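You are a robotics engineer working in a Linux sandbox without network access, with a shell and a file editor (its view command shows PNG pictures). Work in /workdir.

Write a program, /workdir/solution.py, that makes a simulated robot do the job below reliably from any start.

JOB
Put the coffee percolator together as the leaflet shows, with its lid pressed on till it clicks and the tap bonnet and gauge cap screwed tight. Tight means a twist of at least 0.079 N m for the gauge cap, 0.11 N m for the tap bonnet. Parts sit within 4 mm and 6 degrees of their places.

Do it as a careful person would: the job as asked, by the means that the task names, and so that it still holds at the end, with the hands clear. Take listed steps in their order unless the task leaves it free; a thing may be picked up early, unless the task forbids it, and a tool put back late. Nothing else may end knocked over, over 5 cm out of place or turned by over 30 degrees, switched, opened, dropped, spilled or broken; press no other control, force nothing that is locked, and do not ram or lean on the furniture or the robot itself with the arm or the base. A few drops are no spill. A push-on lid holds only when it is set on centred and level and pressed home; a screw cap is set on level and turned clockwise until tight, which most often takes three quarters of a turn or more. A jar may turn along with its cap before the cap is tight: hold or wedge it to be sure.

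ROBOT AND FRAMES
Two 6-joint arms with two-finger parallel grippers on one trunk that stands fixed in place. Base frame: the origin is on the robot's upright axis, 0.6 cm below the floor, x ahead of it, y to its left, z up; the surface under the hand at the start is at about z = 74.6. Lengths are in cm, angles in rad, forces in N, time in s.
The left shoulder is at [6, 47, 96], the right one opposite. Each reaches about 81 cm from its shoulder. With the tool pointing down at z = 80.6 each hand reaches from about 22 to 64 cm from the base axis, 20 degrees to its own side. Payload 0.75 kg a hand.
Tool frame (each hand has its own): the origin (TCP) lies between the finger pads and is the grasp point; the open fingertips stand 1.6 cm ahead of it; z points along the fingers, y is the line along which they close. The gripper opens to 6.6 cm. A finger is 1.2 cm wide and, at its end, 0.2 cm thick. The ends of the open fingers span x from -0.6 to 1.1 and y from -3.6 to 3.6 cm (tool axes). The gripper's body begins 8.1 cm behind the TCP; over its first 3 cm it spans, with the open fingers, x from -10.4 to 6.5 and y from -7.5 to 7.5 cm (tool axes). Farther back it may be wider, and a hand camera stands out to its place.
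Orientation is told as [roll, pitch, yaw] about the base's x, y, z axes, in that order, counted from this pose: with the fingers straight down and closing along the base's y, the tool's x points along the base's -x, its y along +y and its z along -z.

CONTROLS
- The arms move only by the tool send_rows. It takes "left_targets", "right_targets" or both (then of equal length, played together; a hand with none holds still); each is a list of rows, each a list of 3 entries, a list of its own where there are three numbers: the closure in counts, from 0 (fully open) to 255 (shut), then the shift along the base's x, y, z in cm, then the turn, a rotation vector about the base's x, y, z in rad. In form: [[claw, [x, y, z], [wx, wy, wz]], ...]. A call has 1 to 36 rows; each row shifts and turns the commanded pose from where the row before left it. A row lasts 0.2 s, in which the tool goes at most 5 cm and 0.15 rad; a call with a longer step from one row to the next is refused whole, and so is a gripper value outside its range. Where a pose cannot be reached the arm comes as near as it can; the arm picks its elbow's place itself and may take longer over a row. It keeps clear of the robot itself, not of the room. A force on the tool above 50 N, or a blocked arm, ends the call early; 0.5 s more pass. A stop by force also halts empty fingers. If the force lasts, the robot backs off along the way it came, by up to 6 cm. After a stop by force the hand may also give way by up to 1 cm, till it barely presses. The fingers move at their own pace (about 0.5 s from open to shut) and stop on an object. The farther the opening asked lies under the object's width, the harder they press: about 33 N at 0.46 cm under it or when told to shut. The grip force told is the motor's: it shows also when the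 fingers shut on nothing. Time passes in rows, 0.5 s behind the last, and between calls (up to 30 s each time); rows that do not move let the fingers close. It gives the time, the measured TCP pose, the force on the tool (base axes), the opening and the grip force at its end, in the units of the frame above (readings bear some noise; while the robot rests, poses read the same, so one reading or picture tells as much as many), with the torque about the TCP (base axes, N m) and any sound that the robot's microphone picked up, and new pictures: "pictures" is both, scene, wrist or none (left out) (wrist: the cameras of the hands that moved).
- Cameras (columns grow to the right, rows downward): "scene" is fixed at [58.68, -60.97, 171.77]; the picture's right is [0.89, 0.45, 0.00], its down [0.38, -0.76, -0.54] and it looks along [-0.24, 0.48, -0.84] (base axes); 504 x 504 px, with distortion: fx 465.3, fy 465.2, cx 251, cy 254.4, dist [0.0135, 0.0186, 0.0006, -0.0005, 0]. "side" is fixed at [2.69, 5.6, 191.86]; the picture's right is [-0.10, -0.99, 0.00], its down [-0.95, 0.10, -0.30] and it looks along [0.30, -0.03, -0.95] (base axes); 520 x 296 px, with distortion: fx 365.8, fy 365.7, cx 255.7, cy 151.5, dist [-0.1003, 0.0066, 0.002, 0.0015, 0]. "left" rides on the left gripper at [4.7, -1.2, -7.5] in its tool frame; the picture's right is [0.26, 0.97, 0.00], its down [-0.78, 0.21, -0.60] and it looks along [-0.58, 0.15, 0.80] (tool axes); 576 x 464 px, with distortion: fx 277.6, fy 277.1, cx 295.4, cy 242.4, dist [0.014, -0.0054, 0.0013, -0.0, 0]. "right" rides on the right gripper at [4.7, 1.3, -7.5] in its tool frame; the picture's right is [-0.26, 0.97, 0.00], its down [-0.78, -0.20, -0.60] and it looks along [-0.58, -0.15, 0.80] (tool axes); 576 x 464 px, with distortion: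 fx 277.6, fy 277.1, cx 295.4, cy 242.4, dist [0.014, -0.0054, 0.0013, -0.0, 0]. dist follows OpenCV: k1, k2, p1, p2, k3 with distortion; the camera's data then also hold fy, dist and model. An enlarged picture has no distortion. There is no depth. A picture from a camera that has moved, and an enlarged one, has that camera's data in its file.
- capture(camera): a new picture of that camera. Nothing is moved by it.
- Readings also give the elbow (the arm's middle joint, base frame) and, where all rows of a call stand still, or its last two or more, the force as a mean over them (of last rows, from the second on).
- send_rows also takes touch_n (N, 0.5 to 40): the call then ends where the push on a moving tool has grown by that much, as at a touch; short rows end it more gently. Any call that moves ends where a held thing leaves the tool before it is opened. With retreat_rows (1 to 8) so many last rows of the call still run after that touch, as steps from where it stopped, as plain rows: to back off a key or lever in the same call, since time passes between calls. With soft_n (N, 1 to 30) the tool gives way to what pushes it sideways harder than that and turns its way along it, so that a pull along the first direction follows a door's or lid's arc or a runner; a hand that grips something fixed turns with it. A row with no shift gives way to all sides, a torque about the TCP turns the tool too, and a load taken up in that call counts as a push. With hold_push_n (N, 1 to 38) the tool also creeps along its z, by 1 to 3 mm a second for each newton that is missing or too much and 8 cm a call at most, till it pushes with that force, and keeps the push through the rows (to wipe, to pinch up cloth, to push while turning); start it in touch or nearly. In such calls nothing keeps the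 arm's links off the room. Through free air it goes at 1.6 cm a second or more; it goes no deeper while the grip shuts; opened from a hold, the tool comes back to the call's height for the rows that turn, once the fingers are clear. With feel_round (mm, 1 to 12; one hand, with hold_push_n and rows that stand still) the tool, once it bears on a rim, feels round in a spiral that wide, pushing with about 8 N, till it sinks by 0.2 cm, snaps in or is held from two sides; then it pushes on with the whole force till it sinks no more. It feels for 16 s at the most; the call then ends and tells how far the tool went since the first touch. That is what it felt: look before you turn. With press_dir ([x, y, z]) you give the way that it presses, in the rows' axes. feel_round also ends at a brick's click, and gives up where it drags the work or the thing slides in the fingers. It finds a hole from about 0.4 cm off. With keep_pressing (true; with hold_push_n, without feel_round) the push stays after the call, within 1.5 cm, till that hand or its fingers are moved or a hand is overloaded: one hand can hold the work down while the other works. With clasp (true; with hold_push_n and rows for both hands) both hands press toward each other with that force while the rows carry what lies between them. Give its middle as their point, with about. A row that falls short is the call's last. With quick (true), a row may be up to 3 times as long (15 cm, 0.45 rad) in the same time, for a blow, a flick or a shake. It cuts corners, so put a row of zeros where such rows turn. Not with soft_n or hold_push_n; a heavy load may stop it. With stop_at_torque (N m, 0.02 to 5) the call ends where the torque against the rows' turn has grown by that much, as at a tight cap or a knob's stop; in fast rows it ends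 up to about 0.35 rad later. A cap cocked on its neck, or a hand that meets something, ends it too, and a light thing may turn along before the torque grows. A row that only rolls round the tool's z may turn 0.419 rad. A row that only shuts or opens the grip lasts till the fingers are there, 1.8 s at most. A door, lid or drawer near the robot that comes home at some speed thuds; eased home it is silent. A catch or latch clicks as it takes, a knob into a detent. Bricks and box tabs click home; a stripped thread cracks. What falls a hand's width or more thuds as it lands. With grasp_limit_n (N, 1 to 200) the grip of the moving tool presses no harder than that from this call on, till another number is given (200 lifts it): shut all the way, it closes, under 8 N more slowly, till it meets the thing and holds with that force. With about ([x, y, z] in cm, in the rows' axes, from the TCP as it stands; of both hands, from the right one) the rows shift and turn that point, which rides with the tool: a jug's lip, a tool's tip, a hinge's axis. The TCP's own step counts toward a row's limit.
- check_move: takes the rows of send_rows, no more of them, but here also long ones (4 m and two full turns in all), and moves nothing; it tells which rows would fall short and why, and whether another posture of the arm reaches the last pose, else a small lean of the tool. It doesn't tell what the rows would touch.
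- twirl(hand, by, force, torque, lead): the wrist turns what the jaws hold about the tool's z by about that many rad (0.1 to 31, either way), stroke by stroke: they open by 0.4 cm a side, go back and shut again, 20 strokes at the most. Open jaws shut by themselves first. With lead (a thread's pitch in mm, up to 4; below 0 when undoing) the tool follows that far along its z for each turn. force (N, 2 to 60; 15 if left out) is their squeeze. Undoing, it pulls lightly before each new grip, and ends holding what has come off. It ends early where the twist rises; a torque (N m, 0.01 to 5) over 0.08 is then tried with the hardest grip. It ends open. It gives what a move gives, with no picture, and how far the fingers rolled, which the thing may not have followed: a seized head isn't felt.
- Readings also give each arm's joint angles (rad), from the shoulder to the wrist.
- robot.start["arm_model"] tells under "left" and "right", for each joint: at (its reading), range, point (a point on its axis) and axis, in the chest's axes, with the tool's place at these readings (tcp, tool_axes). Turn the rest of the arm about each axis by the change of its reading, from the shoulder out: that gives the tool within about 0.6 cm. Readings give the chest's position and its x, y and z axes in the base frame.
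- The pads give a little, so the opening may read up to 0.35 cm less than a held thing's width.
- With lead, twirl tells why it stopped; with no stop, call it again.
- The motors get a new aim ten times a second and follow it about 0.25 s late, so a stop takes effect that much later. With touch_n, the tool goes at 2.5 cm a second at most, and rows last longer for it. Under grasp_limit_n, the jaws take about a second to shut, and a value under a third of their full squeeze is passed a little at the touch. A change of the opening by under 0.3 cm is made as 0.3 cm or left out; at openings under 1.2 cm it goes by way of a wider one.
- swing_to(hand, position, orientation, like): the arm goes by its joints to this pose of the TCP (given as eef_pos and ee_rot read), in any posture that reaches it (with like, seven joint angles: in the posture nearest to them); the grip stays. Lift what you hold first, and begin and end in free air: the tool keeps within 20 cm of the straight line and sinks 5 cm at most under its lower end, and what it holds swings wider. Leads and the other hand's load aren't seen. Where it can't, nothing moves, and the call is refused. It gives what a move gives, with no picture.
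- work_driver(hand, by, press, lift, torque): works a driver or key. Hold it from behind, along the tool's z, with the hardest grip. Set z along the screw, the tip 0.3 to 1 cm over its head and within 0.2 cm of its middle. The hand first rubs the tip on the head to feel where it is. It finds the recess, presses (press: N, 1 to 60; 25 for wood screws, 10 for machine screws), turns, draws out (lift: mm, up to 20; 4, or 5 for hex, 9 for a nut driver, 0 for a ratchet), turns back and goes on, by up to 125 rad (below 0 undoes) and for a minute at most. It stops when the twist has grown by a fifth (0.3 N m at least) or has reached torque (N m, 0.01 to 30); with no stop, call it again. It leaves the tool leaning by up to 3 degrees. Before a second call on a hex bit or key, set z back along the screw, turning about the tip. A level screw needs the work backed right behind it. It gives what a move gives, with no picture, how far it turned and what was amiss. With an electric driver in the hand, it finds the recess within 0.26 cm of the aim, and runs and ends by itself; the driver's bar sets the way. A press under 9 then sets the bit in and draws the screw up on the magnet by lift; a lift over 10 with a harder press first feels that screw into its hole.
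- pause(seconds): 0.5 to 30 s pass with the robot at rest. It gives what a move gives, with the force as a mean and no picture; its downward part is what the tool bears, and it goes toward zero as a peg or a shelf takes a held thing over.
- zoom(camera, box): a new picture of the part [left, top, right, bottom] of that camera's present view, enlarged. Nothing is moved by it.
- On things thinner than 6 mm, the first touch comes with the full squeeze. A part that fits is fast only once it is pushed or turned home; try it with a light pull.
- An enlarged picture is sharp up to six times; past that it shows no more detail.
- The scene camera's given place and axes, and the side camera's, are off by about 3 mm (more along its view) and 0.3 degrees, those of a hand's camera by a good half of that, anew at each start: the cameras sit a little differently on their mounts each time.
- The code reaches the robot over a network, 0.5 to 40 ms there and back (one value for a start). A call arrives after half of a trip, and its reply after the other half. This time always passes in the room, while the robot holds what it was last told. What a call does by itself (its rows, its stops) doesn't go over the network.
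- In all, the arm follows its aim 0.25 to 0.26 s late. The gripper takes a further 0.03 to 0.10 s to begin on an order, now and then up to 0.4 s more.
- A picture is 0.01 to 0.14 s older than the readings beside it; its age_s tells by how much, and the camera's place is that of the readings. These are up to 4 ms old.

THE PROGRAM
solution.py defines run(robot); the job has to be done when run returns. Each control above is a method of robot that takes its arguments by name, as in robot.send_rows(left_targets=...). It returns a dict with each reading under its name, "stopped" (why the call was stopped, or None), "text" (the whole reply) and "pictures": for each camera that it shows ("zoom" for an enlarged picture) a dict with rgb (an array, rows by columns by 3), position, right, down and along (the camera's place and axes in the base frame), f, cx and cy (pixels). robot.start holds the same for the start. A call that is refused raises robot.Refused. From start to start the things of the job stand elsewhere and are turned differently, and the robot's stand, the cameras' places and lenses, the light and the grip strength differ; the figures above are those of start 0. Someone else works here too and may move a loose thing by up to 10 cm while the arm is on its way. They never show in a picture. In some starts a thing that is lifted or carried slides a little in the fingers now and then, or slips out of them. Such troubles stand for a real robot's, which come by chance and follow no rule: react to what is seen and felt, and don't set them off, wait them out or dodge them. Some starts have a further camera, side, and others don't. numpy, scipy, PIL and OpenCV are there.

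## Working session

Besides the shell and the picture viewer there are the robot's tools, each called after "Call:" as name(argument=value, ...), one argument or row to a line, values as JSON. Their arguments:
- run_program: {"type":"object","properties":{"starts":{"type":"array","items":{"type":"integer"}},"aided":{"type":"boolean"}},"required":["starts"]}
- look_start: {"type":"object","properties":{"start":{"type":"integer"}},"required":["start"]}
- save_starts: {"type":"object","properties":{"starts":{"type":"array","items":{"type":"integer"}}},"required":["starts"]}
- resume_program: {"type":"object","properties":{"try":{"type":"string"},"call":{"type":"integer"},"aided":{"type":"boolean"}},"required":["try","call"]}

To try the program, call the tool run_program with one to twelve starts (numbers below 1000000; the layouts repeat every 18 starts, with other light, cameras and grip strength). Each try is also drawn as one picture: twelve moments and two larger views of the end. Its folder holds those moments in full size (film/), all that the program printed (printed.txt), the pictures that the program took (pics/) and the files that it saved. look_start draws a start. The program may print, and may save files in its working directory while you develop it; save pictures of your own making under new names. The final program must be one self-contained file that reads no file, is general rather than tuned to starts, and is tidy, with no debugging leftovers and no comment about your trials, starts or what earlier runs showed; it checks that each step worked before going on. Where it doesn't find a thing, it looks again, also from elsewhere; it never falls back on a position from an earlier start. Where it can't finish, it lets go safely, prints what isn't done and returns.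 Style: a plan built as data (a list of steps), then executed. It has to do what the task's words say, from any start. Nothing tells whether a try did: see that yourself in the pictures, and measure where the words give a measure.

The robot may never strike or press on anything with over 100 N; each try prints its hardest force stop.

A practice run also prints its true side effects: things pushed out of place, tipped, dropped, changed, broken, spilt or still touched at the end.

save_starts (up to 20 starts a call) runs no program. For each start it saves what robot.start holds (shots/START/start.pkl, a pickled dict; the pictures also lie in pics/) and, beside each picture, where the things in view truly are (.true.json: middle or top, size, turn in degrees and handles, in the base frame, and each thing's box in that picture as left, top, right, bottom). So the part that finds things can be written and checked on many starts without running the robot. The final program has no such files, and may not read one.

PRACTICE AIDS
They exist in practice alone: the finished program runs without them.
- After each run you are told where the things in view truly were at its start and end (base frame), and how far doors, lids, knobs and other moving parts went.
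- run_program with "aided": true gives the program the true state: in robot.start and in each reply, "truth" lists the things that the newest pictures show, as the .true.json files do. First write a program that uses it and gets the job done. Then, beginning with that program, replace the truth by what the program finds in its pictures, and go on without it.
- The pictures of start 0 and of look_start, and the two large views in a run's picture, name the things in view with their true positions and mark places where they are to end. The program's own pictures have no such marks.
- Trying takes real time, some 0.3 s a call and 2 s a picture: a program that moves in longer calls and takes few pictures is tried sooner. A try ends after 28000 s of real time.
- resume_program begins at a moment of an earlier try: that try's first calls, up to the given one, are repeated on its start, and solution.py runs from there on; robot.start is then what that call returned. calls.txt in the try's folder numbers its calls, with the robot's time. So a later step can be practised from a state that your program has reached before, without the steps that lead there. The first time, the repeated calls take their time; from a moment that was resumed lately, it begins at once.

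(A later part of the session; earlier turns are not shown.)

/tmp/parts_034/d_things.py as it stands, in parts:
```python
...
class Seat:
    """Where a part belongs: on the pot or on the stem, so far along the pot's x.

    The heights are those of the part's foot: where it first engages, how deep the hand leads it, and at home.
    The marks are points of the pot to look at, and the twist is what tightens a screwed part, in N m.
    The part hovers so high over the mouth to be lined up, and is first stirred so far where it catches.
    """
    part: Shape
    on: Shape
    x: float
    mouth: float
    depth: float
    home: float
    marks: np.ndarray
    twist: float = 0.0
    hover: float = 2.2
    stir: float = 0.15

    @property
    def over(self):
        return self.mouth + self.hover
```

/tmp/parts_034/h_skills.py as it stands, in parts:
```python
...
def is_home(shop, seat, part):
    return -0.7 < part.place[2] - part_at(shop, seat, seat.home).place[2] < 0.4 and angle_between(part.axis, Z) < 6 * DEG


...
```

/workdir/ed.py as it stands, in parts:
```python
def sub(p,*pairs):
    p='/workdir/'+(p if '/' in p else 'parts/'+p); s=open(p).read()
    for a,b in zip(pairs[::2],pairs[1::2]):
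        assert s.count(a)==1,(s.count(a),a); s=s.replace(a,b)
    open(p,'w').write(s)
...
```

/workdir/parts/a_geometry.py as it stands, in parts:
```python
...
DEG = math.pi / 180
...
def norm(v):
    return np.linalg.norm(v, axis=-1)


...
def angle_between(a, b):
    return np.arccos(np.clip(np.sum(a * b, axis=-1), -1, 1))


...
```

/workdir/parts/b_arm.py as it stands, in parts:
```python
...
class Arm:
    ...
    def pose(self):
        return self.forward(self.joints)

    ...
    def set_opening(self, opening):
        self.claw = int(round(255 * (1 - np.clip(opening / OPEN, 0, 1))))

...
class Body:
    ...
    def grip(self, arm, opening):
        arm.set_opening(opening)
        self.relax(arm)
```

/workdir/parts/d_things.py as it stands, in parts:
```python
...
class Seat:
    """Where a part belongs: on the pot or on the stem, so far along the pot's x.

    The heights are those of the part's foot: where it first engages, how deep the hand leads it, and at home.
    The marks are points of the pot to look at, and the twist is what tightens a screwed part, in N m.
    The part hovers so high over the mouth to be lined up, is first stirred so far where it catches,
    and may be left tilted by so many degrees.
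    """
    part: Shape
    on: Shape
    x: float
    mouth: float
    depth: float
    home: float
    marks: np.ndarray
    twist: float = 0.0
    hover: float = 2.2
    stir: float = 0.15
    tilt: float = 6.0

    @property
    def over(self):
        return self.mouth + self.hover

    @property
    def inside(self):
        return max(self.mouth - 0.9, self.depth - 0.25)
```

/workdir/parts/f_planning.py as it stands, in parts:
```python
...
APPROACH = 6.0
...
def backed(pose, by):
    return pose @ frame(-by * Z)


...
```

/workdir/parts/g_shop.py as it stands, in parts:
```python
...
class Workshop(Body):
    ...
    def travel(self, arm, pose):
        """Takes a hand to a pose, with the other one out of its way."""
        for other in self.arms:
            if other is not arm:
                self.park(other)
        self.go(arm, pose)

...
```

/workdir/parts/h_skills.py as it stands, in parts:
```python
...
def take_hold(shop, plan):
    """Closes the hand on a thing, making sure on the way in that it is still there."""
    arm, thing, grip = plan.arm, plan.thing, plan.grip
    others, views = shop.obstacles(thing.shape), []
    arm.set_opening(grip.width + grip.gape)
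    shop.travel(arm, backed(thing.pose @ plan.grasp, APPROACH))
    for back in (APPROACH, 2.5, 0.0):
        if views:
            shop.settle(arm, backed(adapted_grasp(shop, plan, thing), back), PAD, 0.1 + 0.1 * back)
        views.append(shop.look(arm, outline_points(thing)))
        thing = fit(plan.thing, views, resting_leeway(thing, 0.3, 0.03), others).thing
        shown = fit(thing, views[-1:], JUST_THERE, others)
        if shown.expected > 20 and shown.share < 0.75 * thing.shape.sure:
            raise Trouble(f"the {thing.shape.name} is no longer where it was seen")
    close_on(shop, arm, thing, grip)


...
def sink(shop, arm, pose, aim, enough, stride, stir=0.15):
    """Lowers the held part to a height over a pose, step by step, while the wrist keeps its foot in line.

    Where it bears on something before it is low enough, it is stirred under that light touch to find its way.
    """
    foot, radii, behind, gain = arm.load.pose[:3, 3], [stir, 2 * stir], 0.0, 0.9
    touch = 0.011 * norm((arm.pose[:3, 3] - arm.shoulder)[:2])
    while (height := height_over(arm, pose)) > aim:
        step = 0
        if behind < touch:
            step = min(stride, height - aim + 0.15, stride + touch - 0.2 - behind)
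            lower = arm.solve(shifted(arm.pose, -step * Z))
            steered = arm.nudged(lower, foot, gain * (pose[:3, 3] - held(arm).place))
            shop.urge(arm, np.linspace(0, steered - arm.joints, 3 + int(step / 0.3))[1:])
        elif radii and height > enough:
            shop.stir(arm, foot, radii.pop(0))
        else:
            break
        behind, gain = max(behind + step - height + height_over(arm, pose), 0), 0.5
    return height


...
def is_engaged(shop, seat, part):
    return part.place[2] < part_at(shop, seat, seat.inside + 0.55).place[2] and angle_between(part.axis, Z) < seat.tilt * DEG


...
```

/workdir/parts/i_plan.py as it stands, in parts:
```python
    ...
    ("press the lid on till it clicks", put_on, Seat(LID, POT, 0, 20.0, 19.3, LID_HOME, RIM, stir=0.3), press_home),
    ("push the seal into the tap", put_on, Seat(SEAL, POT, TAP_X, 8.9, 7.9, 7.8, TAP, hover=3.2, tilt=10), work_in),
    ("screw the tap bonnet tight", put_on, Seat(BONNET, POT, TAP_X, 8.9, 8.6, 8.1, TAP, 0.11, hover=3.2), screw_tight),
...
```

```bash
cd /workdir && cat parts/c_view.py parts/e_fitting.py parts/e_search.py
```

```text
# --------------------------------------------------------------------------- the hand and its camera

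FINGER_SECTIONS = [(1.6, -0.12, 0.8), (-3.9, -2.15, 2.0), (-4.9, -2.4, 3.15), (-5.9, -2.4, 3.15), (-7.4, -1.7, 2.3)]
FAINT_EDGE = 2.5


def finger_pieces(opening):
    """The corners of both fingers' convex pieces in the tool frame."""
    rings = []
    for z, x0, x1 in FINGER_SECTIONS:
        inner, outer = opening / 2 + 0.1 * (1.6 - z), opening / 2 + min(0.2 + 0.45 * (1.6 - z), 2.7)
        rings.append(np.array([[x0, inner, z], [x1, inner, z], [x1, outer, z], [x0, outer, z]]))
    return [np.r_[a, b] * [1, side, 1] for side in (1, -1) for a, b in zip(rings, rings[1:])]


class View:
    """A picture from a hand's camera, free of distortion, with the motor angles it was taken at."""

    def __init__(self, arm, picture):
        self.arm, self.opening = arm, arm.opening
        self.focal = np.array([picture["f"], picture.get("fy", picture["f"])])
        self.centre = np.array([picture["cx"], picture["cy"]]) - 0.5
        self.rgb = np.asarray(picture["rgb"], np.uint8)
        if "dist" in picture:
            lens = np.array([[self.focal[0], 0, self.centre[0]], [0, self.focal[1], self.centre[1]], [0, 0, 1]])
            maps = cv2.initUndistortRectifyMap(lens, np.array(picture["dist"], float), None, lens,
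                                               self.rgb.shape[1::-1], cv2.CV_32FC1)
            self.rgb = cv2.remap(self.rgb, *maps, cv2.INTER_CUBIC, borderMode=cv2.BORDER_REPLICATE)
        self.size = np.array(self.rgb.shape[1::-1])
        self.told_pose = camera_pose(picture)
        self.told_mount = inverse(arm.told_pose(arm.motors)) @ self.told_pose
        self.levels = {}
        self.place()
        self.loads = [Thing(arm.load.shape, self.tool @ arm.load.pose)] if arm.load else []

    def place(self):
        """Works out by the arm's calibration where the camera was and what the fingers hide."""
        self.motors = self.arm.told_angles(self.told_pose @ inverse(self.arm.told_mount))
        self.tool = self.arm.forward(self.motors + self.arm.offsets)
        self.pose = self.tool @ self.arm.mount
        self.eye = self.pose[:3, 3]
        self.free = np.ones(self.rgb.shape[:2], np.uint8)
        for piece in finger_pieces(self.opening):
            hull = cv2.convexHull(np.clip(self.project(carry(self.tool, piece))[0], -2e4, 2e4).round().astype(np.int32))
            cv2.fillConvexPoly(self.free, hull, 0)
            cv2.polylines(self.free, [hull], True, 0, 2 + int(0.02 * self.focal[0]))

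    def project(self, points):
        """Pixels and depths of points of the base frame."""
        local = (points - self.eye) @ self.pose[:3, :3]
        depth = np.maximum(local[..., 2], 0.05)
        return local[..., :2] / depth[..., None] * self.focal + self.centre, depth

    def rays(self, pixels):
        flat = (np.asarray(pixels, float) - self.centre) / self.focal
        return np.concatenate([flat, np.ones(flat.shape[:-1] + (1,))], -1)

    def shows(self, pixels):
        index = np.round(pixels).astype(int)
        inside = ((index > 1) & (index < self.size - 2)).all(-1)
        index = np.clip(index, 0, self.size - 1)
        return inside & (self.free[index[..., 1], index[..., 0]] > 0)

    def slopes(self, level):
        """The picture's gradient in its strongest colour, at a size halved so many times."""
        if level not in self.levels:
            picture = self.rgb.astype(np.float32)
            for _ in range(level):
                picture = cv2.pyrDown(picture)
            picture, gain = cv2.GaussianBlur(picture, (0, 0), 0.7), 0.25 / np.sqrt(cv2.blur(picture, (15, 15)) + 10)
            both = np.stack([gain * cv2.Scharr(picture, -1, *order) for order in ((1, 0), (0, 1))], -1)
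            strongest = np.sum(both * both, -1).argmax(-1)
            self.levels[level] = np.take_along_axis(both, strongest[..., None, None], 2)[:, :, 0]
        return self.levels[level]

    def edges_at(self, pixels, normals, level):
        """At rows of pixels: the gradient along the normals, and how far (0 to 1) it looks like such an edge."""
        slope = cv2.remap(self.slopes(level), (pixels / 2 ** level).astype(np.float32), None, cv2.INTER_LINEAR)
        along = (slope[..., 0] * normals[..., 0] + slope[..., 1] * normals[..., 1]) ** 2
        across = slope[..., 0] ** 2 + slope[..., 1] ** 2 - along
        return np.sqrt(along), along / (along + 8 * across + FAINT_EDGE ** 2)


# --------------------------------------------------------------------------- self-calibration

CALIBRATION_SPREAD = np.repeat([0.03, 0.06, 0.15, 0.003, 0.3, 0.006], 3)


def features(view):
    grey = cv2.cvtColor(view.rgb, cv2.COLOR_RGB2GRAY)
    sift = cv2.SIFT_create(1200, contrastThreshold=0.012, enable_precise_upscale=True)
    keys, described = sift.detectAndCompute(grey, cv2.erode(view.free, np.ones((15, 15))))
    if len(keys) < 2:
        return np.zeros((0, 3)), np.zeros((0, 128), np.float32)
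    return view.rays([key.pt for key in keys]), np.sqrt(described / described.sum(1, keepdims=True))


def common_points(views):
    """For each point that two views seem to share: their numbers, the ray in each, and how doubtful it is."""
    found = [features(view) for view in views]
    matches = []
    for i, (rays_i, described_i) in enumerate(found):
        for j, (rays_j, described_j) in enumerate(found[:i]):
            if min(len(rays_i), len(rays_j)) < 12:
                continue
            alike = described_i @ described_j.T
            best = alike.argmax(1)
            mutual = np.nonzero(alike.argmax(0)[best] == np.arange(len(best)))[0]
            gaps = np.sqrt(np.maximum(2 - 2 * np.partition(alike[mutual], -2, axis=1)[:, -2:], 1e-9))
            matches.append((np.full(len(mutual), i), np.full(len(mutual), j), rays_i[mutual], rays_j[best[mutual]],
                            gaps[:, 1] / gaps[:, 0]))
    if not matches:
        raise Trouble("the hand cameras show nothing to go by")
    return [np.concatenate(column) for column in zip(*matches)]


def calibrate(arms, views):
    """Finds the joint offsets, camera mounts and feet of the arms with which the rays of all views meet.

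    Returns, for the arm that is less sure, the number of rays that do.
    """
    own = [[k for k, view in enumerate(views) if view.arm is arm] for arm in arms]
    for arm, numbers in zip(arms, own):
        told = np.array([views[k].told_mount for k in numbers])
        arm.told_mount = frame(told[:, :3, 3].mean(0), Rotation.from_matrix(told[:, :3, :3]).mean().as_matrix())
    for view in views:
        view.place()
    motors = np.array([view.motors for view in views])
    i, j, rays_i, rays_j, doubt = common_points(views)

    def misses(unknowns, chosen):
        poses = np.zeros((len(views), 4, 4))
        for arm, numbers, values in zip(arms, own, unknowns.reshape(len(arms), -1) * CALIBRATION_SPREAD):
            arm.offsets = values[:6]
            arm.mount = frame(arm.told_mount[:3, 3] + values[6:9], rot(values[9:12]) @ arm.told_mount[:3, :3])
            arm.foot = frame(arm.shoulder + values[12:15], rot(values[15:])) @ frame(-arm.shoulder)
            poses[numbers] = arm.forward(motors[numbers] + arm.offsets) @ arm.mount
        axes_i, axes_j = poses[i[chosen], :3, :3], poses[j[chosen], :3, :3]
        a, b = np.einsum("nab,nb->na", axes_i, rays_i[chosen]), np.einsum("nab,nb->na", axes_j, rays_j[chosen])
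        baseline = poses[j[chosen], :3, 3] - poses[i[chosen], :3, 3]
        plane_a, plane_b = np.cross(baseline, a), np.cross(baseline, b)
        slopes = np.c_[np.einsum("nab,na->nb", axes_j[..., :2], plane_a), np.einsum("nab,na->nb", axes_i[..., :2], plane_b)]
        return views[0].focal[0] * np.sum(plane_a * b, axis=1) / (norm(slopes) + 1e-9)

    unknowns = np.zeros(len(arms) * len(CALIBRATION_SPREAD))
    nudges = 1e-4 * np.eye(len(unknowns))
    chosen, likely = np.nonzero(doubt < 0.7)[0], np.nonzero(doubt < 0.85)[0]
    for tolerance in np.maximum(20 * 0.75 ** np.arange(26), 0.4):
        if tolerance < 1.5:
            chosen = likely[np.abs(misses(unknowns, likely)) < 5]
        miss = misses(unknowns, chosen)
        slope = np.array([misses(unknowns + nudge, chosen) - miss for nudge in nudges]) / 1e-4
        weight = tolerance ** 2 / (tolerance ** 2 + miss ** 2 / 2) ** 2
        unknowns -= np.linalg.solve(slope * weight @ slope.T + np.eye(len(unknowns)), slope @ (weight * miss) + unknowns)
    met = chosen[np.abs(misses(unknowns, chosen)) < 1]
    for view in views:
        view.place()
    return min(int(np.sum(np.isin(i[met], numbers) & np.isin(j[met], numbers))) for numbers in own)


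# --------------------------------------------------------------------------- fitting shapes to pictures

@dataclass
class Leeway:
    """How far a thing may be from where it is supposed: shifts along given axes and turns about them."""
    shifts: tuple
    turns: tuple = (0, 0, 0)
    origin: np.ndarray = None

    def moves(self, thing):
        """The pivot, and one row of shift and turn for each freedom."""
        origin = frame(thing.place) if self.origin is None else self.origin
        sizes = np.r_[self.shifts, self.turns]
        return origin[:3, 3], (np.kron(np.eye(2), origin[:3, :3].T) * sizes[:, None])[sizes > 0]


JUST_THERE = Leeway((0.04, 0.04, 0.04))


def moved(thing, pivot, move):
    return Thing(thing.shape, frame(pivot + move[:3], rot(move[3:])) @ frame(-pivot) @ thing.pose)


class Sighting:
    """The edges of a thing that one view should show, and how their pixels go along with its moves."""

    def __init__(self, thing, view, others, pivot, moves):
        points, directions = thing.outline(view.eye)
        pixels, depth = view.project(points)
        along = (view.project(points + 0.01 * directions)[0] - pixels) * (100 * depth / view.focal[0])[:, None]
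        seen = view.shows(pixels) & (depth > 1)
        for hiding in [thing, *others, *(load for load in view.loads if load.shape is not thing.shape)]:
            if seen.any():
                seen[seen] = ~hiding.hides(view.eye, points[seen], 0.02 if hiding is thing else -0.03)
        self.view, self.seen, self.pixels = view, seen, pixels[seen]
        self.normals = unit(along[seen, ::-1] * [1, -1]).astype(np.float32)
        self.weights = np.minimum(norm(along[seen]), 1)
        self.scale = view.focal[0] / depth[seen].mean() if seen.any() else 1.0
        shifts = moves[:, None, :3] + np.cross(moves[:, None, 3:], points[seen] - pivot)
        self.flow = (view.project(points[seen] + 1e-3 * shifts)[0] - self.pixels) * 1e3

    def level(self, width):
        """The size of picture in which an edge is about so many pixels wide."""
        return int(np.clip(math.log2(max(width, 1)), 0, 5))

    def support(self, guesses, width):
        pixels = self.pixels + np.tensordot(guesses, self.flow, 1)
        return self.view.edges_at(pixels, self.normals, self.level(width))[1] @ self.weights

    def nearest_edges(self, width):
        """For each pixel, how far along its normal an edge is and how clear."""
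        level = self.level(width / 2.5)
        steps = np.arange(-12, 13) * max(width / 5, 0.5)
        pixels = self.pixels[:, None] + steps[:, None] * self.normals[:, None]
        strength, clear = self.view.edges_at(pixels, self.normals[:, None], level)
        strength = ndimage.gaussian_filter1d(strength, 0.8, axis=1)
        left, here, right = strength[:, :-2], strength[:, 1:-1], strength[:, 2:]
        clear = clear[:, 1:-1] * ((here > left) & (here >= right))
        best = np.arange(len(here)), np.argmax(clear * np.sqrt(here) * np.exp(-0.5 * (steps[1:-1] / width) ** 2), 1)
        fine = 0.5 * (right - left)[best] / np.maximum((2 * here - left - right)[best], 1e-6)
        return steps[1:-1][best[1]] + np.clip(fine, -1, 1) * (steps[1] - steps[0]), clear[best]


@dataclass
class Fit:
    """A thing as the views show it, with the share of its edge points that they bear out, of so many expected."""
    thing: Thing
    share: float = 0.0
    expected: float = 0.0


def sightings(thing, views, others, pivot, moves):
    found = (Sighting(thing, view, others, pivot, moves) for view in views)
    return [sighting for sighting in found if len(sighting.pixels) >= 6]


def rough_guesses(found, freedoms):
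    """Searches the leeway from coarse to fine; returns the few guesses that lay most edges right."""
    random = np.random.default_rng(0)
    across = np.concatenate([np.sum(s.flow * s.normals, -1) / s.scale for s in found], 1)
    effects, directions = np.linalg.eigh(across @ across.T / across.shape[1])
    effects = np.sqrt(np.maximum(effects, 1e-12))
    finest = max(0.015, 0.5 / max(s.scale for s in found))
    grain = finest
    while np.prod(np.maximum(4 * effects / grain, 1)) > 1200:
        grain *= 1.2
    guesses = random.uniform(-2, 2, (1500, freedoms))
    guesses[:300] /= 2
    while True:
        support = sum(s.support(guesses, grain * s.scale) for s in found) * np.exp(-0.012 * np.sum(guesses ** 2, 1))
        kept = []
        for _ in range(8):
            kept.append(guesses[support.argmax()])
            support[norm((guesses - kept[-1]) @ directions * effects) < 1.5 * grain] *= 0.01
        if grain < finest:
            return kept[:3]
        spread = random.normal(size=(50, 1, freedoms)) * np.minimum(0.6 * grain / effects, 0.5) @ directions.T
        guesses = np.concatenate([kept, *(kept + spread)])
        grain *= 0.6


def refine(thing, views, others, pivot, moves, guess):
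    """Draws the thing's outline onto the nearest edges, by least squares."""
    for reach in (0.08, 0.05, 0.03, 0.025):
        found = sightings(moved(thing, pivot, guess @ moves), views, others, pivot + guess @ moves[:, :3], moves)
        if not found:
            return Fit(thing)
        widths = [max(reach * s.scale, 0.6 + 12 * reach) for s in found]
        edges = [s.nearest_edges(width) for s, width in zip(found, widths)]
        off = np.concatenate([edge[0] / width for edge, width in zip(edges, widths)])
        slope = np.concatenate([np.sum(s.flow * s.normals, -1) / width for s, width in zip(found, widths)], 1)
        counts = np.concatenate([s.weights for s in found])
        clear = counts * np.concatenate([edge[1] for edge in edges])
        step = np.zeros(len(moves))
        for _ in range(5):
            weight = clear / (1 + (off - step @ slope) ** 2) ** 2
            step = np.linalg.solve(slope * weight @ slope.T + np.eye(len(moves)), slope @ (weight * off) - guess)
        guess = guess + step
    return Fit(moved(thing, pivot, guess @ moves), weight.sum() / max(counts.sum(), 25 * len(views)), counts.sum())


def fit(thing, views, leeway, others=()):
    """The pose within the leeway in which the thing's outline best matches the edges in the views."""
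    pivot, moves = leeway.moves(thing)
    found = sightings(thing, views, others, pivot, moves)
    if not found:
        return Fit(thing)
    return max((refine(thing, views, others, pivot, moves, guess) for guess in rough_guesses(found, len(moves))),
               key=lambda result: result.share)


def fit_firmly(thing, views, narrow, wide, others=()):
    """The fit within the narrow leeway, unless the wide one gives a clearly better match."""
    close, far = fit(thing, views, narrow, others), fit(thing, views, wide, others)
    return far if close.share < 0.85 * far.share else close


# --------------------------------------------------------------------------- finding things on the table

CELL = 0.2
SURE = 0.2


def find_bench(views, arms):
    """The table stands before the robot, some way below its shoulders."""
    below = arms[0].shoulder[2] - 22
    rough = [fit(Thing(BENCH, frame((x, y, below))), views[::2], Leeway((3, 3, 0.8), (0, 0, 0.08)))
             for x in (24, 32) for y in (-8, 0, 8)]
    return fit(max(rough, key=lambda result: result.share).thing, views, Leeway((0.5, 0.5, 0.4), (0, 0, 0.01)))


def best_views(thing, views, others, count):
    """The views that show the thing largest."""
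    def size(view):
        pixels, depth = view.project(points)
        shown = view.shows(pixels)
        for other in others:
            shown &= ~other.hides(view.eye, points)
        return np.mean(shown * view.focal[0] / depth)

    points = carry(thing.pose, thing.shape.points[::1 + len(thing.shape.points) // 40])
    return sorted(views, key=size, reverse=True)[:count]


def resting(shape, rest, spot, yaw):
    """A thing at rest with its middle over a spot of the table."""
    axes = about(Z, yaw) @ about(Y, rest.tilt * DEG)
    return Thing(shape, frame(spot + rest.height * Z - axes[:, 2] * [1, 1, 0] * shape.height / 2, axes))


def resting_leeway(thing, shift, rise):
    """The freedom of a thing that stands or lies on the table."""
    spin = min(0.15, 2 * shift / thing.shape.radius) if thing.shape.period else 0
    if thing.axis[2] > 0.9:
        return Leeway((shift, shift, rise), (0, 0, spin))
    return Leeway((shift, shift, rise), (spin, 0.03, 0.1), frame(thing.middle, about(Z, bearing(thing.axis))))


def has_its_colour(thing, views):
    """Whether the thing looks orange or black if it should, and not orange otherwise."""
    body = 0.85 * (carry(thing.pose, thing.shape.points) - thing.middle) + thing.middle
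    ring = thing.place + (thing.shape.radius + 3) * heading(np.arange(0, math.tau, 0.5))
    inside, outside = [], []
    for view in views:
        for colours, points in ((inside, body), (outside, ring)):
            pixels = view.project(points)[0]
            column, row = pixels[view.shows(pixels)].round().astype(int).T
            colours.extend(view.rgb[row, column])
    if not inside or not outside:
        return False
    red, green, blue = np.median(inside, axis=0)
    if thing.shape.colour == "black":
        return np.percentile(np.max(inside, axis=1), 15) < 0.4 * np.percentile(outside, 70)
    return (red > 1.25 * green and red > 1.6 * blue + 15) == (thing.shape.colour == "orange")


def prolongations(thing):
    """The shifts that prolong a lying rod; unlike a line of the furniture, its edges must not go on there."""
    is_rod = thing.shape.height > 8 and abs(thing.axis[2]) < 0.5
    return np.outer([1, -1] if is_rod else [], (thing.shape.height + 1) * heading(bearing(thing.axis)))


class TableMap:
    """The table seen from above: the edges on which the views agree, at any height over it."""

    def __init__(self, bench, views):
        self.bench, self.views, self.layers = bench, views, {}
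        x, y = np.meshgrid(np.arange(-6, TABLE_DEPTH + 4, CELL), np.arange(-TABLE_WIDTH / 2 - 4, TABLE_WIDTH / 2 + 4, CELL))
        self.points = carry(bench.pose, np.stack([x, y, 0 * x], -1))
        covered = Thing(SURROUNDINGS, bench.pose).hides(1e4 * Z, self.points.reshape(-1, 3)).reshape(x.shape)
        self.on_table = (x > 0) & (np.abs(y) < TABLE_WIDTH / 2) & ~ndimage.binary_dilation(covered, iterations=5)

    def edges(self, height):
        """Complex numbers with the clearness of each cell's edge and twice the angle of its normal."""
        if height not in self.layers:
            total, count = 0, 1.0
            for view in self.views:
                pixels, depth = view.project(self.points + height * Z)
                plan = cv2.remap(view.rgb, pixels.astype(np.float32), None, cv2.INTER_LINEAR)
                plan = 16 * np.sqrt(plan.astype(np.float32) + 10)
                slope = (cv2.Scharr(plan, -1, 1, 0) + 1j * cv2.Scharr(plan, -1, 0, 1)) / 32
                weight = view.shows(pixels) * np.minimum(25 / depth, 1.5) ** 2
                total = total + weight * np.sum(slope ** 2, -1) / (np.sum(np.abs(slope) ** 2, -1) + 150)
                count = count + weight
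            self.layers[height] = ndimage.gaussian_filter(total / count, 0.6).astype(np.complex64)
        return self.layers[height]

    def match(self, thing, height):
        """How well the thing's outline from above matches with its middle on each cell."""
        eye = thing.middle + [0.1, 0, 1e4]
        points, directions = thing.outline(eye)
        used = ~thing.hides(eye, points) & ((np.abs(points[:, 2] - height) < 0.05) | (thing.axis[2] < 0.9))
        used &= np.abs(directions[:, 2]) < 0.5
        offsets, wanted = points[used] - thing.middle, -np.exp(2j * bearing(directions[used])) / used.sum()
        beyond = prolongations(thing)
        column, row = np.round(np.concatenate([offsets, *(offsets + beyond[:, None])])[:, :2] / CELL).astype(int).T
        half = max(np.abs(column).max(), np.abs(row).max())
        stamp = np.zeros((2 * half + 1, 2 * half + 1), complex)
        np.add.at(stamp, (row + half, column + half), np.concatenate([wanted] + [-0.35 * wanted] * len(beyond)))
        edges = self.edges(height)
        return cv2.filter2D(edges.real, -1, stamp.real) + cv2.filter2D(edges.imag, -1, stamp.imag)

    def likely_things(self, shape, rest, free, count):
        yaws = np.arange(0, 360 if rest.tilt else 90 if shape is HOLDER else 1, 10) * DEG
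        things = [resting(shape, rest, np.zeros(3), yaw) for yaw in yaws]
        matches = np.array([self.match(thing, rest.outline) * free for thing in things])
        for _ in range(count):
            k, row, column = np.unravel_index(matches.argmax(), matches.shape)
            yield Thing(shape, frame(self.points[row, column], self.bench.pose[:3, :3]) @ things[k].pose)
            matches[np.cos(yaws - yaws[k]) > 0.8, max(row - 8, 0):row + 9, max(column - 8, 0):column + 9] = 0

    def find(self, shape, others):
        """The best few matches for the shape anywhere on the table where no other thing is."""
        taken = [thing.distance(self.points + height * Z) < 0.5 for thing in others for height in (0.1, 1.0)]
        free = self.on_table & ~ndimage.binary_fill_holes(np.any(taken, axis=0))
        for rest in shape.rests:
            for thing in self.likely_things(shape, rest, free, 1 if shape is POT else 4):
                views = best_views(thing, self.views, others, 8)
                result = fit(best_spin(thing, views, others), views, resting_leeway(thing, 0.25, 0.15), others)
                result.share -= max((fit(Thing(shape, shifted(result.thing.pose, shift)), views, JUST_THERE, others).share
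                                     for shift in prolongations(result.thing)), default=0)
                if not has_its_colour(result.thing, views):
                    result.share /= 3
                if rest is not shape.rests[0]:
                    result.share *= 0.75
                yield result


def best_spin(thing, views, others):
    """The thing turned about its own axis as the views suggest."""
    if not thing.shape.period:
        return thing

    def support(turned):
        found = sightings(turned, views, others, turned.place, np.zeros((1, 6)))
        return sum(s.support(np.zeros((1, 1)), 0.3 * step * thing.shape.radius * s.scale)[0] - 0.15 * s.weights.sum()
                   for s in found)

    step = min(0.25, 0.8 / thing.shape.radius)
    spins = frame(axes=about(Z, np.arange(0, thing.shape.period * DEG, step)))
    return max((Thing(thing.shape, pose) for pose in thing.pose @ spins), key=support)
```

```bash
cd /workdir && python3 - <<'E'
from ed import *
sub('parts/h_skills.py', '''    arm.set_opening(grip.width + grip.gape)
    shop.travel(arm, backed(thing.pose @ plan.grasp, APPROACH))''', '''    arm.set_opening(grip.width + grip.gape)
    arm.tried.append(thing.pose @ plan.grasp)
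    shop.travel(arm, backed(thing.pose @ plan.grasp, APPROACH))''',
'angle_between(part.axis, Z) < seat.tilt * DEG', 'angle_between(part.axis, Z) < 6 * DEG',
'touch = 0.011 * norm((arm.pose[:3, 3] - arm.shoulder)[:2])', 'touch = 0.011 * max(norm((arm.pose[:3, 3] - arm.shoulder)[:2]), 40)')
sub('parts/i_plan.py', ', tilt=10', '')
sub('parts/d_things.py', '''    The part hovers so high over the mouth to be lined up, is first stirred so far where it catches,
    and may be left tilted by so many degrees.
''', '''    The part hovers so high over the mouth to be lined up, and is first stirred so far where it catches.
''', '''    tilt: float = 6.0
''', '')
E
cat ed.py; grep -n "tried" parts/*.py; ./mk.py && cp -r parts /tmp/parts_038 && echo ok; df -h /workdir | tail -1; free -m
```

```text
def sub(p,*pairs):
    p='/workdir/'+(p if '/' in p else 'parts/'+p); s=open(p).read()
    for a,b in zip(pairs[::2],pairs[1::2]):
        assert s.count(a)==1,(s.count(a),a); s=s.replace(a,b)
    open(p,'w').write(s)
def func(p,name,new):
    """replace a top-level def/class or a method"""
    import re
    p='/workdir/'+(p if '/' in p else 'parts/'+p); s=open(p).read()
    m=re.search(r'^( *)(def|class) %s\b'%name,s,re.M); assert m,name
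    e=re.compile(r'\n+(?= {0,%d}[^ \n])'%len(m.group(1))).search(s,m.end()); end=e.start() if e else len(s.rstrip('\n'))
    new=new.strip('\n')
    open(p,'w').write(s[:m.start()]+new+s[end:] if new else s[:m.start()]+(s[e.end():] if e else ''))
parts/b_arm.py:32:        self.claw, self.load, self.tried = 0, None, []
parts/f_planning.py:143:    """How awkward each grasp is; one that has been tried at this place before counts as worse."""
parts/f_planning.py:147:    cost += sum(2 * np.exp(-np.sum(((poses - tried) * [2, 2, 2, 0.4]) ** 2, (-2, -1))) for tried in arm.tried)
parts/h_skills.py:46:    arm.tried.append(thing.pose @ plan.grasp)
ok
/dev/vda        252G   11G   71G  13% /
               total        used        free      shared  buff/cache   available
Mem:            3984         307        3740          13         121        3677
Swap:              0           0           0
```

Call:
run_program(
  starts=[18,21,22,23,28,29,31,34,35,38],
  aided=true,
)

```text
start 18: the program ran to its end; ended at 1311 s after 654 calls; force stops 0; side effects: none; picture: runs/038_start18/film.png
truly, at the start (base frame, cm): percolator pot middle [49.8, -0.7, 84.6], turned -96.0 degrees; pump stem middle [35.6, 30.5, 81.4], turned -108.0 degrees; stem spring middle [29.3, 10.7, 75.7], turned 29.0 degrees; coffee basket middle [44.0, 19.8, 76.9], turned -177.0 degrees; water spreader middle [46.3, 34.0, 75.3], turned 74.0 degrees; gauge tube middle [48.0, -38.4, 80.3], turned -93.0 degrees; tap seal middle [38.3, -42.0, 75.7], turned 46.0 degrees; percolator lid middle [43.1, -22.9, 76.9], turned 88.0 degrees; gauge cap middle [43.0, -47.7, 75.7], turned 136.0 degrees; tap bonnet middle [33.1, -36.0, 76.4], turned -12.0 degrees; tube holder middle [48.0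, -38.4, 76.1], turned -93.0 degrees; leaflet middle [62.1, -37.5, 87.9], turned 88.0 degrees
truly, at the end (base frame, cm): percolator pot middle [39.1, -6.9, 84.6], turned -34.0 degrees; pump stem middle [42.0, -2.7, 87.4], turned 111.0 degrees; coffee basket middle [42.0, -2.7, 89.6], turned -120.0 degrees; water spreader middle [42.0, -2.7, 92.5], turned -74.0 degrees; gauge tube middle [35.3, -12.5, 87.8], turned 93.0 degrees; tap seal middle [32.2, -17.0, 83.4], turned -76.0 degrees; percolator lid middle [42.0, -2.7, 96.1], turned 56.0 degrees; gauge cap middle [35.3, -12.6, 92.3], turned -68.0 degrees; tap bonnet middle [32.2, -17.1, 85.3], turned -154.0 degrees; tube holder middle [47.9, -38.4, 76.1], turned -93.0 degrees

start 21: the program ran to its end; ended at 1450 s after 713 calls; force stops 0; side effects: none; picture: runs/038_start21/film.png
truly, at the start (base frame, cm): percolator pot middle [53.0, -0.1, 84.8], turned -92.0 degrees; pump stem middle [34.0, 33.2, 81.6], turned -170.0 degrees; stem spring middle [35.2, 22.6, 75.9], turned 110.0 degrees; coffee basket middle [45.3, 23.0, 77.1], turned -66.0 degrees; water spreader middle [41.1, 45.1, 75.5], turned -15.0 degrees; gauge tube middle [45.3, -40.6, 80.5], turned -105.0 degrees; tap seal middle [42.5, -46.9, 75.9], turned 112.0 degrees; percolator lid middle [42.7, -24.3, 77.1], turned 87.0 degrees; gauge cap middle [33.0, -39.6, 75.9], turned 97.0 degrees; tap bonnet middle [28.9, -27.6, 76.6], turned -128.0 degrees; tube holder middle [45.3, -40.6, 76.3], turned -105.0 degrees; leaflet middle [61.7, -38.7, 88.1], turned 87.0 degrees; brass cross middle [73.6, -13.1, 77.9], turned 87.0 degrees
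truly, at the end (base frame, cm): percolator pot middle [39.9, -7.0, 84.8], turned -38.0 degrees; pump stem middle [43.1, -3.0, 87.6], turned -120.0 degrees; coffee basket middle [43.1, -2.9, 89.8], turned 19.0 degrees; water spreader middle [43.2, -2.9, 92.7], turned 121.0 degrees; gauge tube middle [35.7, -12.4, 88.0], turned -165.0 degrees; percolator lid middle [43.1, -3.0, 96.3], turned -128.0 degrees; gauge cap middle [35.7, -12.4, 92.5], turned -126.0 degrees; tap bonnet middle [32.2, -16.7, 85.5], turned -158.0 degrees; tube holder middle [45.4, -40.6, 76.3], turned -105.0 degrees

start 22: the program ran to its end; ended at 1742 s after 822 calls; force stops 0; side effects: none; picture: runs/038_start22/film.png
truly, at the start (base frame, cm): percolator pot middle [58.2, 6.0, 84.2], turned 92.0 degrees; pump stem middle [34.4, 24.1, 81.0], turned 119.0 degrees; stem spring middle [40.3, 16.1, 75.3], turned 173.0 degrees; coffee basket middle [47.0, 27.5, 76.5], turned 178.0 degrees; water spreader middle [41.3, 47.8, 74.9], turned 99.0 degrees; gauge tube middle [51.0, -30.4, 79.9], turned -83.0 degrees; tap seal middle [39.6, 3.8, 75.3], turned -34.0 degrees; percolator lid middle [43.1, -17.4, 76.5], turned 98.0 degrees; gauge cap middle [50.7, -41.3, 75.3], turned 14.0 degrees; tap bonnet middle [39.8, -3.9, 76.0], turned 171.0 degrees; tube holder middle [51.0, -30.4, 75.7], turned -83.0 degrees
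truly, at the end (base frame, cm): percolator pot middle [39.8, -7.0, 84.2], turned -145.0 degrees; pump stem middle [42.7, -11.3, 87.0], turned -94.0 degrees; coffee basket middle [42.8, -11.3, 89.2], turned 140.0 degrees; water spreader middle [42.8, -11.2, 92.1], turned 92.0 degrees; gauge tube middle [35.8, -1.4, 87.4], turned -137.0 degrees; percolator lid middle [42.7, -11.2, 95.7], turned 69.0 degrees; gauge cap middle [35.8, -1.4, 91.9], turned -44.0 degrees; tap bonnet middle [32.6, 3.0, 84.9], turned -84.0 degrees

start 23: the program ran to its end; ended at 1491 s after 732 calls; force stops 0; side effects: none; picture: runs/038_start23/film.png
truly, at the start (base frame, cm): percolator pot middle [52.4, 5.1, 84.4], turned -85.0 degrees; pump stem middle [34.0, -2.9, 81.2], turned -136.0 degrees; stem spring middle [28.2, 20.2, 75.5], turned 165.0 degrees; coffee basket middle [38.8, 23.1, 76.7], turned -1.0 degrees; water spreader middle [37.2, 39.5, 75.1], turned 163.0 degrees; gauge tube middle [47.9, -38.7, 80.1], turned -106.0 degrees; tap seal middle [32.7, -39.1, 75.5], turned 40.0 degrees; percolator lid middle [44.5, -22.0, 76.7], turned 91.0 degrees; gauge cap middle [47.2, -45.2, 75.5], turned 156.0 degrees; tap bonnet middle [31.3, -21.4, 76.2], turned -55.0 degrees; leaflet middle [60.9, 40.3, 87.7], turned -89.0 degrees; tube holder middle [47.9, -38.7, 75.9], turned -106.0 degrees
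truly, at the end (base frame, cm): percolator pot middle [42.5, -12.0, 84.4], turned -105.0 degrees; pump stem middle [47.4, -13.5, 87.2], turned 84.0 degrees; stem spring middle [47.5, -13.5, 86.0], turned -156.0 degrees; coffee basket middle [47.4, -13.5, 89.4], turned 10.0 degrees; water spreader middle [47.4, -13.5, 92.3], turned -170.0 degrees; gauge tube middle [35.9, -10.2, 87.6], turned 117.0 degrees; tap seal middle [30.6, -8.7, 83.2], turned -146.0 degrees; percolator lid middle [47.5, -13.4, 95.9], turned 132.0 degrees; gauge cap middle [35.9, -10.2, 92.1], turned 170.0 degrees; tap bonnet middle [30.6, -8.7, 85.1], turned -106.0 degrees; tube holder middle [48.0, -38.7, 75.9], turned -106.0 degrees

start 28: the program ran to its end; ended at 1484 s after 743 calls; force stops 0; side effects: none; picture: runs/038_start28/film.png
truly, at the start (base frame, cm): percolator pot middle [55.9, -5.8, 83.7], turned -87.0 degrees; pump stem middle [33.6, 15.4, 80.5], turned 180.0 degrees; stem spring middle [31.7, 2.7, 74.8], turned 43.0 degrees; coffee basket middle [47.1, 12.9, 76.0], turned -91.0 degrees; water spreader middle [40.3, 32.8, 74.4], turned 131.0 degrees; gauge tube middle [49.8, -49.5, 79.4], turned -85.0 degrees; tap seal middle [34.7, -5.8, 74.8], turned 92.0 degrees; percolator lid middle [46.2, -30.1, 76.0], turned 92.0 degrees; gauge cap middle [39.5, -42.7, 74.8], turned -13.0 degrees; tap bonnet middle [32.6, -26.0, 75.5], turned -165.0 degrees; leaflet middle [64.0, 31.2, 87.0], turned -88.0 degrees
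truly, at the end (base frame, cm): percolator pot middle [44.1, -11.4, 83.7], turned -60.0 degrees; pump stem middle [48.6, -8.8, 86.5], turned 146.0 degrees; stem spring middle [48.6, -8.9, 85.3], turned 10.0 degrees; coffee basket middle [48.6, -8.8, 88.7], turned -139.0 degrees; water spreader middle [48.6, -8.8, 91.6], turned -35.0 degrees; gauge tube middle [38.2, -14.8, 86.9], turned 163.0 degrees; tap seal middle [33.4, -17.5, 82.5], turned 92.0 degrees; percolator lid middle [48.6, -8.8, 95.2], turned -135.0 degrees; gauge cap middle [38.2, -14.8, 91.4], turned 178.0 degrees; tap bonnet middle [33.4, -17.5, 84.4], turned 150.0 degrees; stand mixer plug middle [36.7, 87.1, 98.7], turned 92.0 degrees; tube holder middle [49.8, -49.5, 75.2], turned -85.0 degrees
truly, parts that move: stand mixer head turns from 0 (shut) to 50 (open) degrees: -0 at the start, -0 to -0 on the way, -0 at the end

start 29: the program ran to its end; ended at 1425 s after 677 calls; force stops 0; side effects: none; picture: runs/038_start29/film.png
truly, at the start (base frame, cm): percolator pot middle [52.7, -1.0, 84.6], turned -100.0 degrees; pump stem middle [33.2, 5.3, 81.4], turned -10.0 degrees; stem spring middle [51.5, 26.6, 75.7], turned -91.0 degrees; coffee basket middle [40.0, 25.7, 76.9], turned 156.0 degrees; water spreader middle [40.2, 43.3, 75.3], turned -122.0 degrees; gauge tube middle [38.1, -42.0, 80.3], turned -98.0 degrees; tap seal middle [37.9, 15.1, 75.7], turned -60.0 degrees; percolator lid middle [43.6, -25.9, 76.9], turned 94.0 degrees; gauge cap middle [47.7, -50.9, 75.7], turned -36.0 degrees; tap bonnet middle [30.9, -20.3, 76.4], turned 95.0 degrees; leaflet middle [66.0, 35.9, 87.9], turned -91.0 degrees
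truly, at the end (base frame, cm): percolator pot middle [37.3, -1.3, 84.6], turned -76.0 degrees; pump stem middle [42.3, -0.1, 87.4], turned 4.0 degrees; coffee basket middle [42.3, -0.2, 89.6], turned -144.0 degrees; water spreader middle [42.3, -0.2, 92.5], turned -7.0 degrees; gauge tube middle [30.7, -2.9, 87.8], turned -171.0 degrees; tap seal middle [25.3, -4.2, 83.4], turned -65.0 degrees; percolator lid middle [42.3, -0.1, 96.1], turned -116.0 degrees; gauge cap middle [30.7, -2.9, 92.3], turned -104.0 degrees; tap bonnet middle [25.3, -4.2, 85.3], turned -152.0 degrees; tube holder middle [38.1, -41.9, 76.1], turned -97.0 degrees
truly, parts that move: stand mixer head turns from 0 (shut) to 50 (open) degrees: -0 at the start, -0 to -0 on the way, -0 at the end

start 31: the program ran to its end; ended at 1704 s after 773 calls; force stops 0; side effects: none; picture: runs/038_start31/film.png
truly, at the start (base frame, cm): percolator pot middle [56.0, -11.0, 84.7], turned -88.0 degrees; pump stem middle [38.6, 5.4, 81.4], turned -126.0 degrees; stem spring middle [51.4, 37.9, 75.8], turned 11.0 degrees; coffee basket middle [49.4, 11.5, 76.9], turned -93.0 degrees; water spreader middle [48.4, 24.6, 75.4], turned 179.0 degrees; gauge tube middle [45.4, -46.9, 80.4], turned -105.0 degrees; tap seal middle [38.9, -22.0, 75.8], turned 102.0 degrees; percolator lid middle [48.7, -33.3, 77.0], turned 95.0 degrees; gauge cap middle [38.2, -53.4, 75.8], turned 63.0 degrees; tap bonnet middle [54.0, -57.0, 76.5], turned 155.0 degrees; tube holder middle [45.4, -46.9, 76.2], turned -105.0 degrees
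truly, at the end (base frame, cm): percolator pot middle [43.3, -5.3, 84.7], turned -8.0 degrees; pump stem middle [44.1, -0.2, 87.4], turned -125.0 degrees; stem spring middle [44.1, -0.2, 86.3], turned -112.0 degrees; coffee basket middle [44.1, -0.2, 89.6], turned -77.0 degrees; water spreader middle [44.1, -0.2, 92.6], turned 137.0 degrees; gauge tube middle [42.3, -12.0, 87.9], turned 38.0 degrees; tap seal middle [41.6, -17.5, 83.4], turned -179.0 degrees; percolator lid middle [44.1, -0.2, 96.2], turned -111.0 degrees; gauge cap middle [42.3, -12.1, 92.4], turned -52.0 degrees; tap bonnet middle [41.5, -17.5, 85.4], turned -8.0 degrees; tube holder middle [45.4, -46.9, 76.2], turned -105.0 degrees; stand mixer cord middle [46.3, 81.7, 93.4]
truly, parts that move: stand mixer head turns from 0 (shut) to 50 (open) degrees: -0 at the start, -0 to -0 on the way, -0 at the end; stand mixer beater turns from 0 (shut) to 180 (open) degrees: 0 at the start, 0 to 0 on the way, 0 at the end

start 34: the program ran to its end; ended at 1654 s after 801 calls; force stops 0; side effects: none; picture: runs/038_start34/film.png
truly, at the start (base frame, cm): percolator pot middle [45.9, -1.4, 83.6], turned -94.0 degrees; pump stem middle [30.4, 17.3, 80.3], turned 151.0 degrees; stem spring middle [28.4, 4.0, 74.7], turned 17.0 degrees; coffee basket middle [43.4, 19.9, 75.8], turned 73.0 degrees; water spreader middle [42.5, 37.7, 74.3], turned -93.0 degrees; gauge tube middle [48.3, -40.1, 79.3], turned -90.0 degrees; tap seal middle [38.2, -46.4, 74.7], turned 103.0 degrees; percolator lid middle [38.2, -25.7, 75.9], turned 92.0 degrees; gauge cap middle [37.7, -38.9, 74.7], turned -84.0 degrees; tap bonnet middle [27.0, -6.5, 75.4], turned 78.0 degrees; tube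 holder middle [48.3, -40.1, 75.1], turned -90.0 degrees; leaflet middle [61.9, -36.6, 86.9], turned 91.0 degrees
truly, at the end (base frame, cm): percolator pot middle [43.3, -12.8, 83.6], turned -69.0 degrees; pump stem middle [48.1, -11.0, 86.3], turned -163.0 degrees; stem spring middle [48.0, -11.0, 85.2], turned -51.0 degrees; coffee basket middle [48.0, -10.9, 88.5], turned 93.0 degrees; water spreader middle [48.1, -11.0, 91.5], turned -62.0 degrees; gauge tube middle [36.9, -15.3, 86.8], turned -45.0 degrees; tap seal middle [31.7, -17.3, 82.4], turned 154.0 degrees; percolator lid middle [48.1, -11.0, 95.1], turned -68.0 degrees; gauge cap middle [36.9, -15.3, 91.3], turned -138.0 degrees; tap bonnet middle [31.7, -17.3, 84.3], turned 172.0 degrees; tube holder middle [48.1, -40.1, 75.1], turned -90.0 degrees

start 35: the program ran to its end; ended at 1389 s after 650 calls; force stops 0; side effects: none; picture: runs/038_start35/film.png
truly, at the start (base frame, cm): percolator pot middle [47.7, 8.8, 84.4], turned -83.0 degrees; pump stem middle [27.3, 23.4, 81.1], turned 65.0 degrees; stem spring middle [42.8, 36.9, 75.5], turned 72.0 degrees; coffee basket middle [38.8, 27.1, 76.6], turned 99.0 degrees; water spreader middle [33.9, 46.5, 75.1], turned 49.0 degrees; gauge tube middle [47.1, -33.8, 80.1], turned -101.0 degrees; tap seal middle [28.5, 4.9, 75.5], turned -160.0 degrees; percolator lid middle [39.9, -18.2, 76.7], turned 94.0 degrees; gauge cap middle [40.3, -36.1, 75.5], turned -7.0 degrees; tap bonnet middle [27.5, 10.7, 76.2], turned -78.0 degrees; leaflet middle [58.9, 46.6, 87.6], turned -85.0 degrees; tube holder middle [47.1, -33.8, 75.9], turned -101.0 degrees; leaflet middle [64.4, -27.2, 87.6], turned 95.0 degrees; brass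 cross middle [72.8, -0.2, 77.5], turned 95.0 degrees
truly, at the end (base frame, cm): percolator pot middle [37.0, 3.0, 84.4], turned -59.0 degrees; pump stem middle [41.5, 5.6, 87.1], turned -91.0 degrees; stem spring middle [41.5, 5.6, 86.0], turned 172.0 degrees; coffee basket middle [41.5, 5.7, 89.3], turned 8.0 degrees; water spreader middle [41.5, 5.7, 92.3], turned -178.0 degrees; gauge tube middle [31.2, -0.7, 87.6], turned -20.0 degrees; tap seal middle [26.5, -3.4, 83.1], turned -71.0 degrees; percolator lid middle [41.4, 5.6, 95.9], turned 16.0 degrees; gauge cap middle [31.2, -0.6, 92.1], turned -171.0 degrees; tap bonnet middle [26.5, -3.5, 85.1], turned -119.0 degrees; tube holder middle [47.1, -33.8, 75.9], turned -101.0 degrees

start 38: the program ran to its end; ended at 1239 s after 605 calls; force stops 0; side effects: none; picture: runs/038_start38/film.png
truly, at the start (base frame, cm): percolator pot middle [49.1, -5.3, 84.1], turned 86.0 degrees; pump stem middle [28.7, 19.0, 80.9], turned 144.0 degrees; stem spring middle [31.3, 7.2, 75.2], turned -128.0 degrees; coffee basket middle [39.9, 13.3, 76.4], turned -93.0 degrees; water spreader middle [35.7, 36.8, 74.8], turned 31.0 degrees; gauge tube middle [41.5, -43.8, 79.8], turned -93.0 degrees; tap seal middle [26.1, 7.0, 75.2], turned 140.0 degrees; percolator lid middle [33.9, -29.5, 76.4], turned 91.0 degrees; gauge cap middle [34.0, -45.6, 75.2], turned -57.0 degrees; tap bonnet middle [33.8, -52.4, 75.9], turned 180.0 degrees; leaflet middle [57.7, 32.9, 87.4], turned -91.0 degrees; tube holder middle [41.5, -43.8, 75.6], turned -93.0 degrees; brass cross middle [67.1, -15.0, 77.2], turned 89.0 degrees; leaflet middle [56.1, -41.0, 87.4], turned 89.0 degrees
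truly, at the end (base frame, cm): percolator pot middle [28.8, -9.8, 84.1], turned -16.0 degrees; pump stem middle [30.2, -4.9, 86.9], turned 39.0 degrees; coffee basket middle [30.2, -4.9, 89.1], turned -107.0 degrees; water spreader middle [30.3, -4.9, 92.0], turned 156.0 degrees; gauge tube middle [26.8, -16.3, 87.3], turned 173.0 degrees; tap seal middle [25.3, -21.6, 82.9], turned -117.0 degrees; percolator lid middle [30.2, -4.9, 95.6], turned -30.0 degrees; gauge cap middle [26.8, -16.4, 91.8], turned 123.0 degrees; tap bonnet middle [25.3, -21.7, 84.8], turned 7.0 degrees; tube holder middle [41.5, -43.8, 75.6], turned -93.0 degrees; leaflet middle [56.1, -41.0, 87.4], turned 89.0 degrees; stand mixer cord middle [38.4, 87.3, 92.9]
truly, parts that move: stand mixer head turns from 0 (shut) to 50 (open) degrees: -0 at the start, -0 to -0 on the way, -0 at the end; stand mixer beater turns from 0 (shut) to 180 (open) degrees: 0 at the start, 0 to 0 on the way, 0 at the end
```

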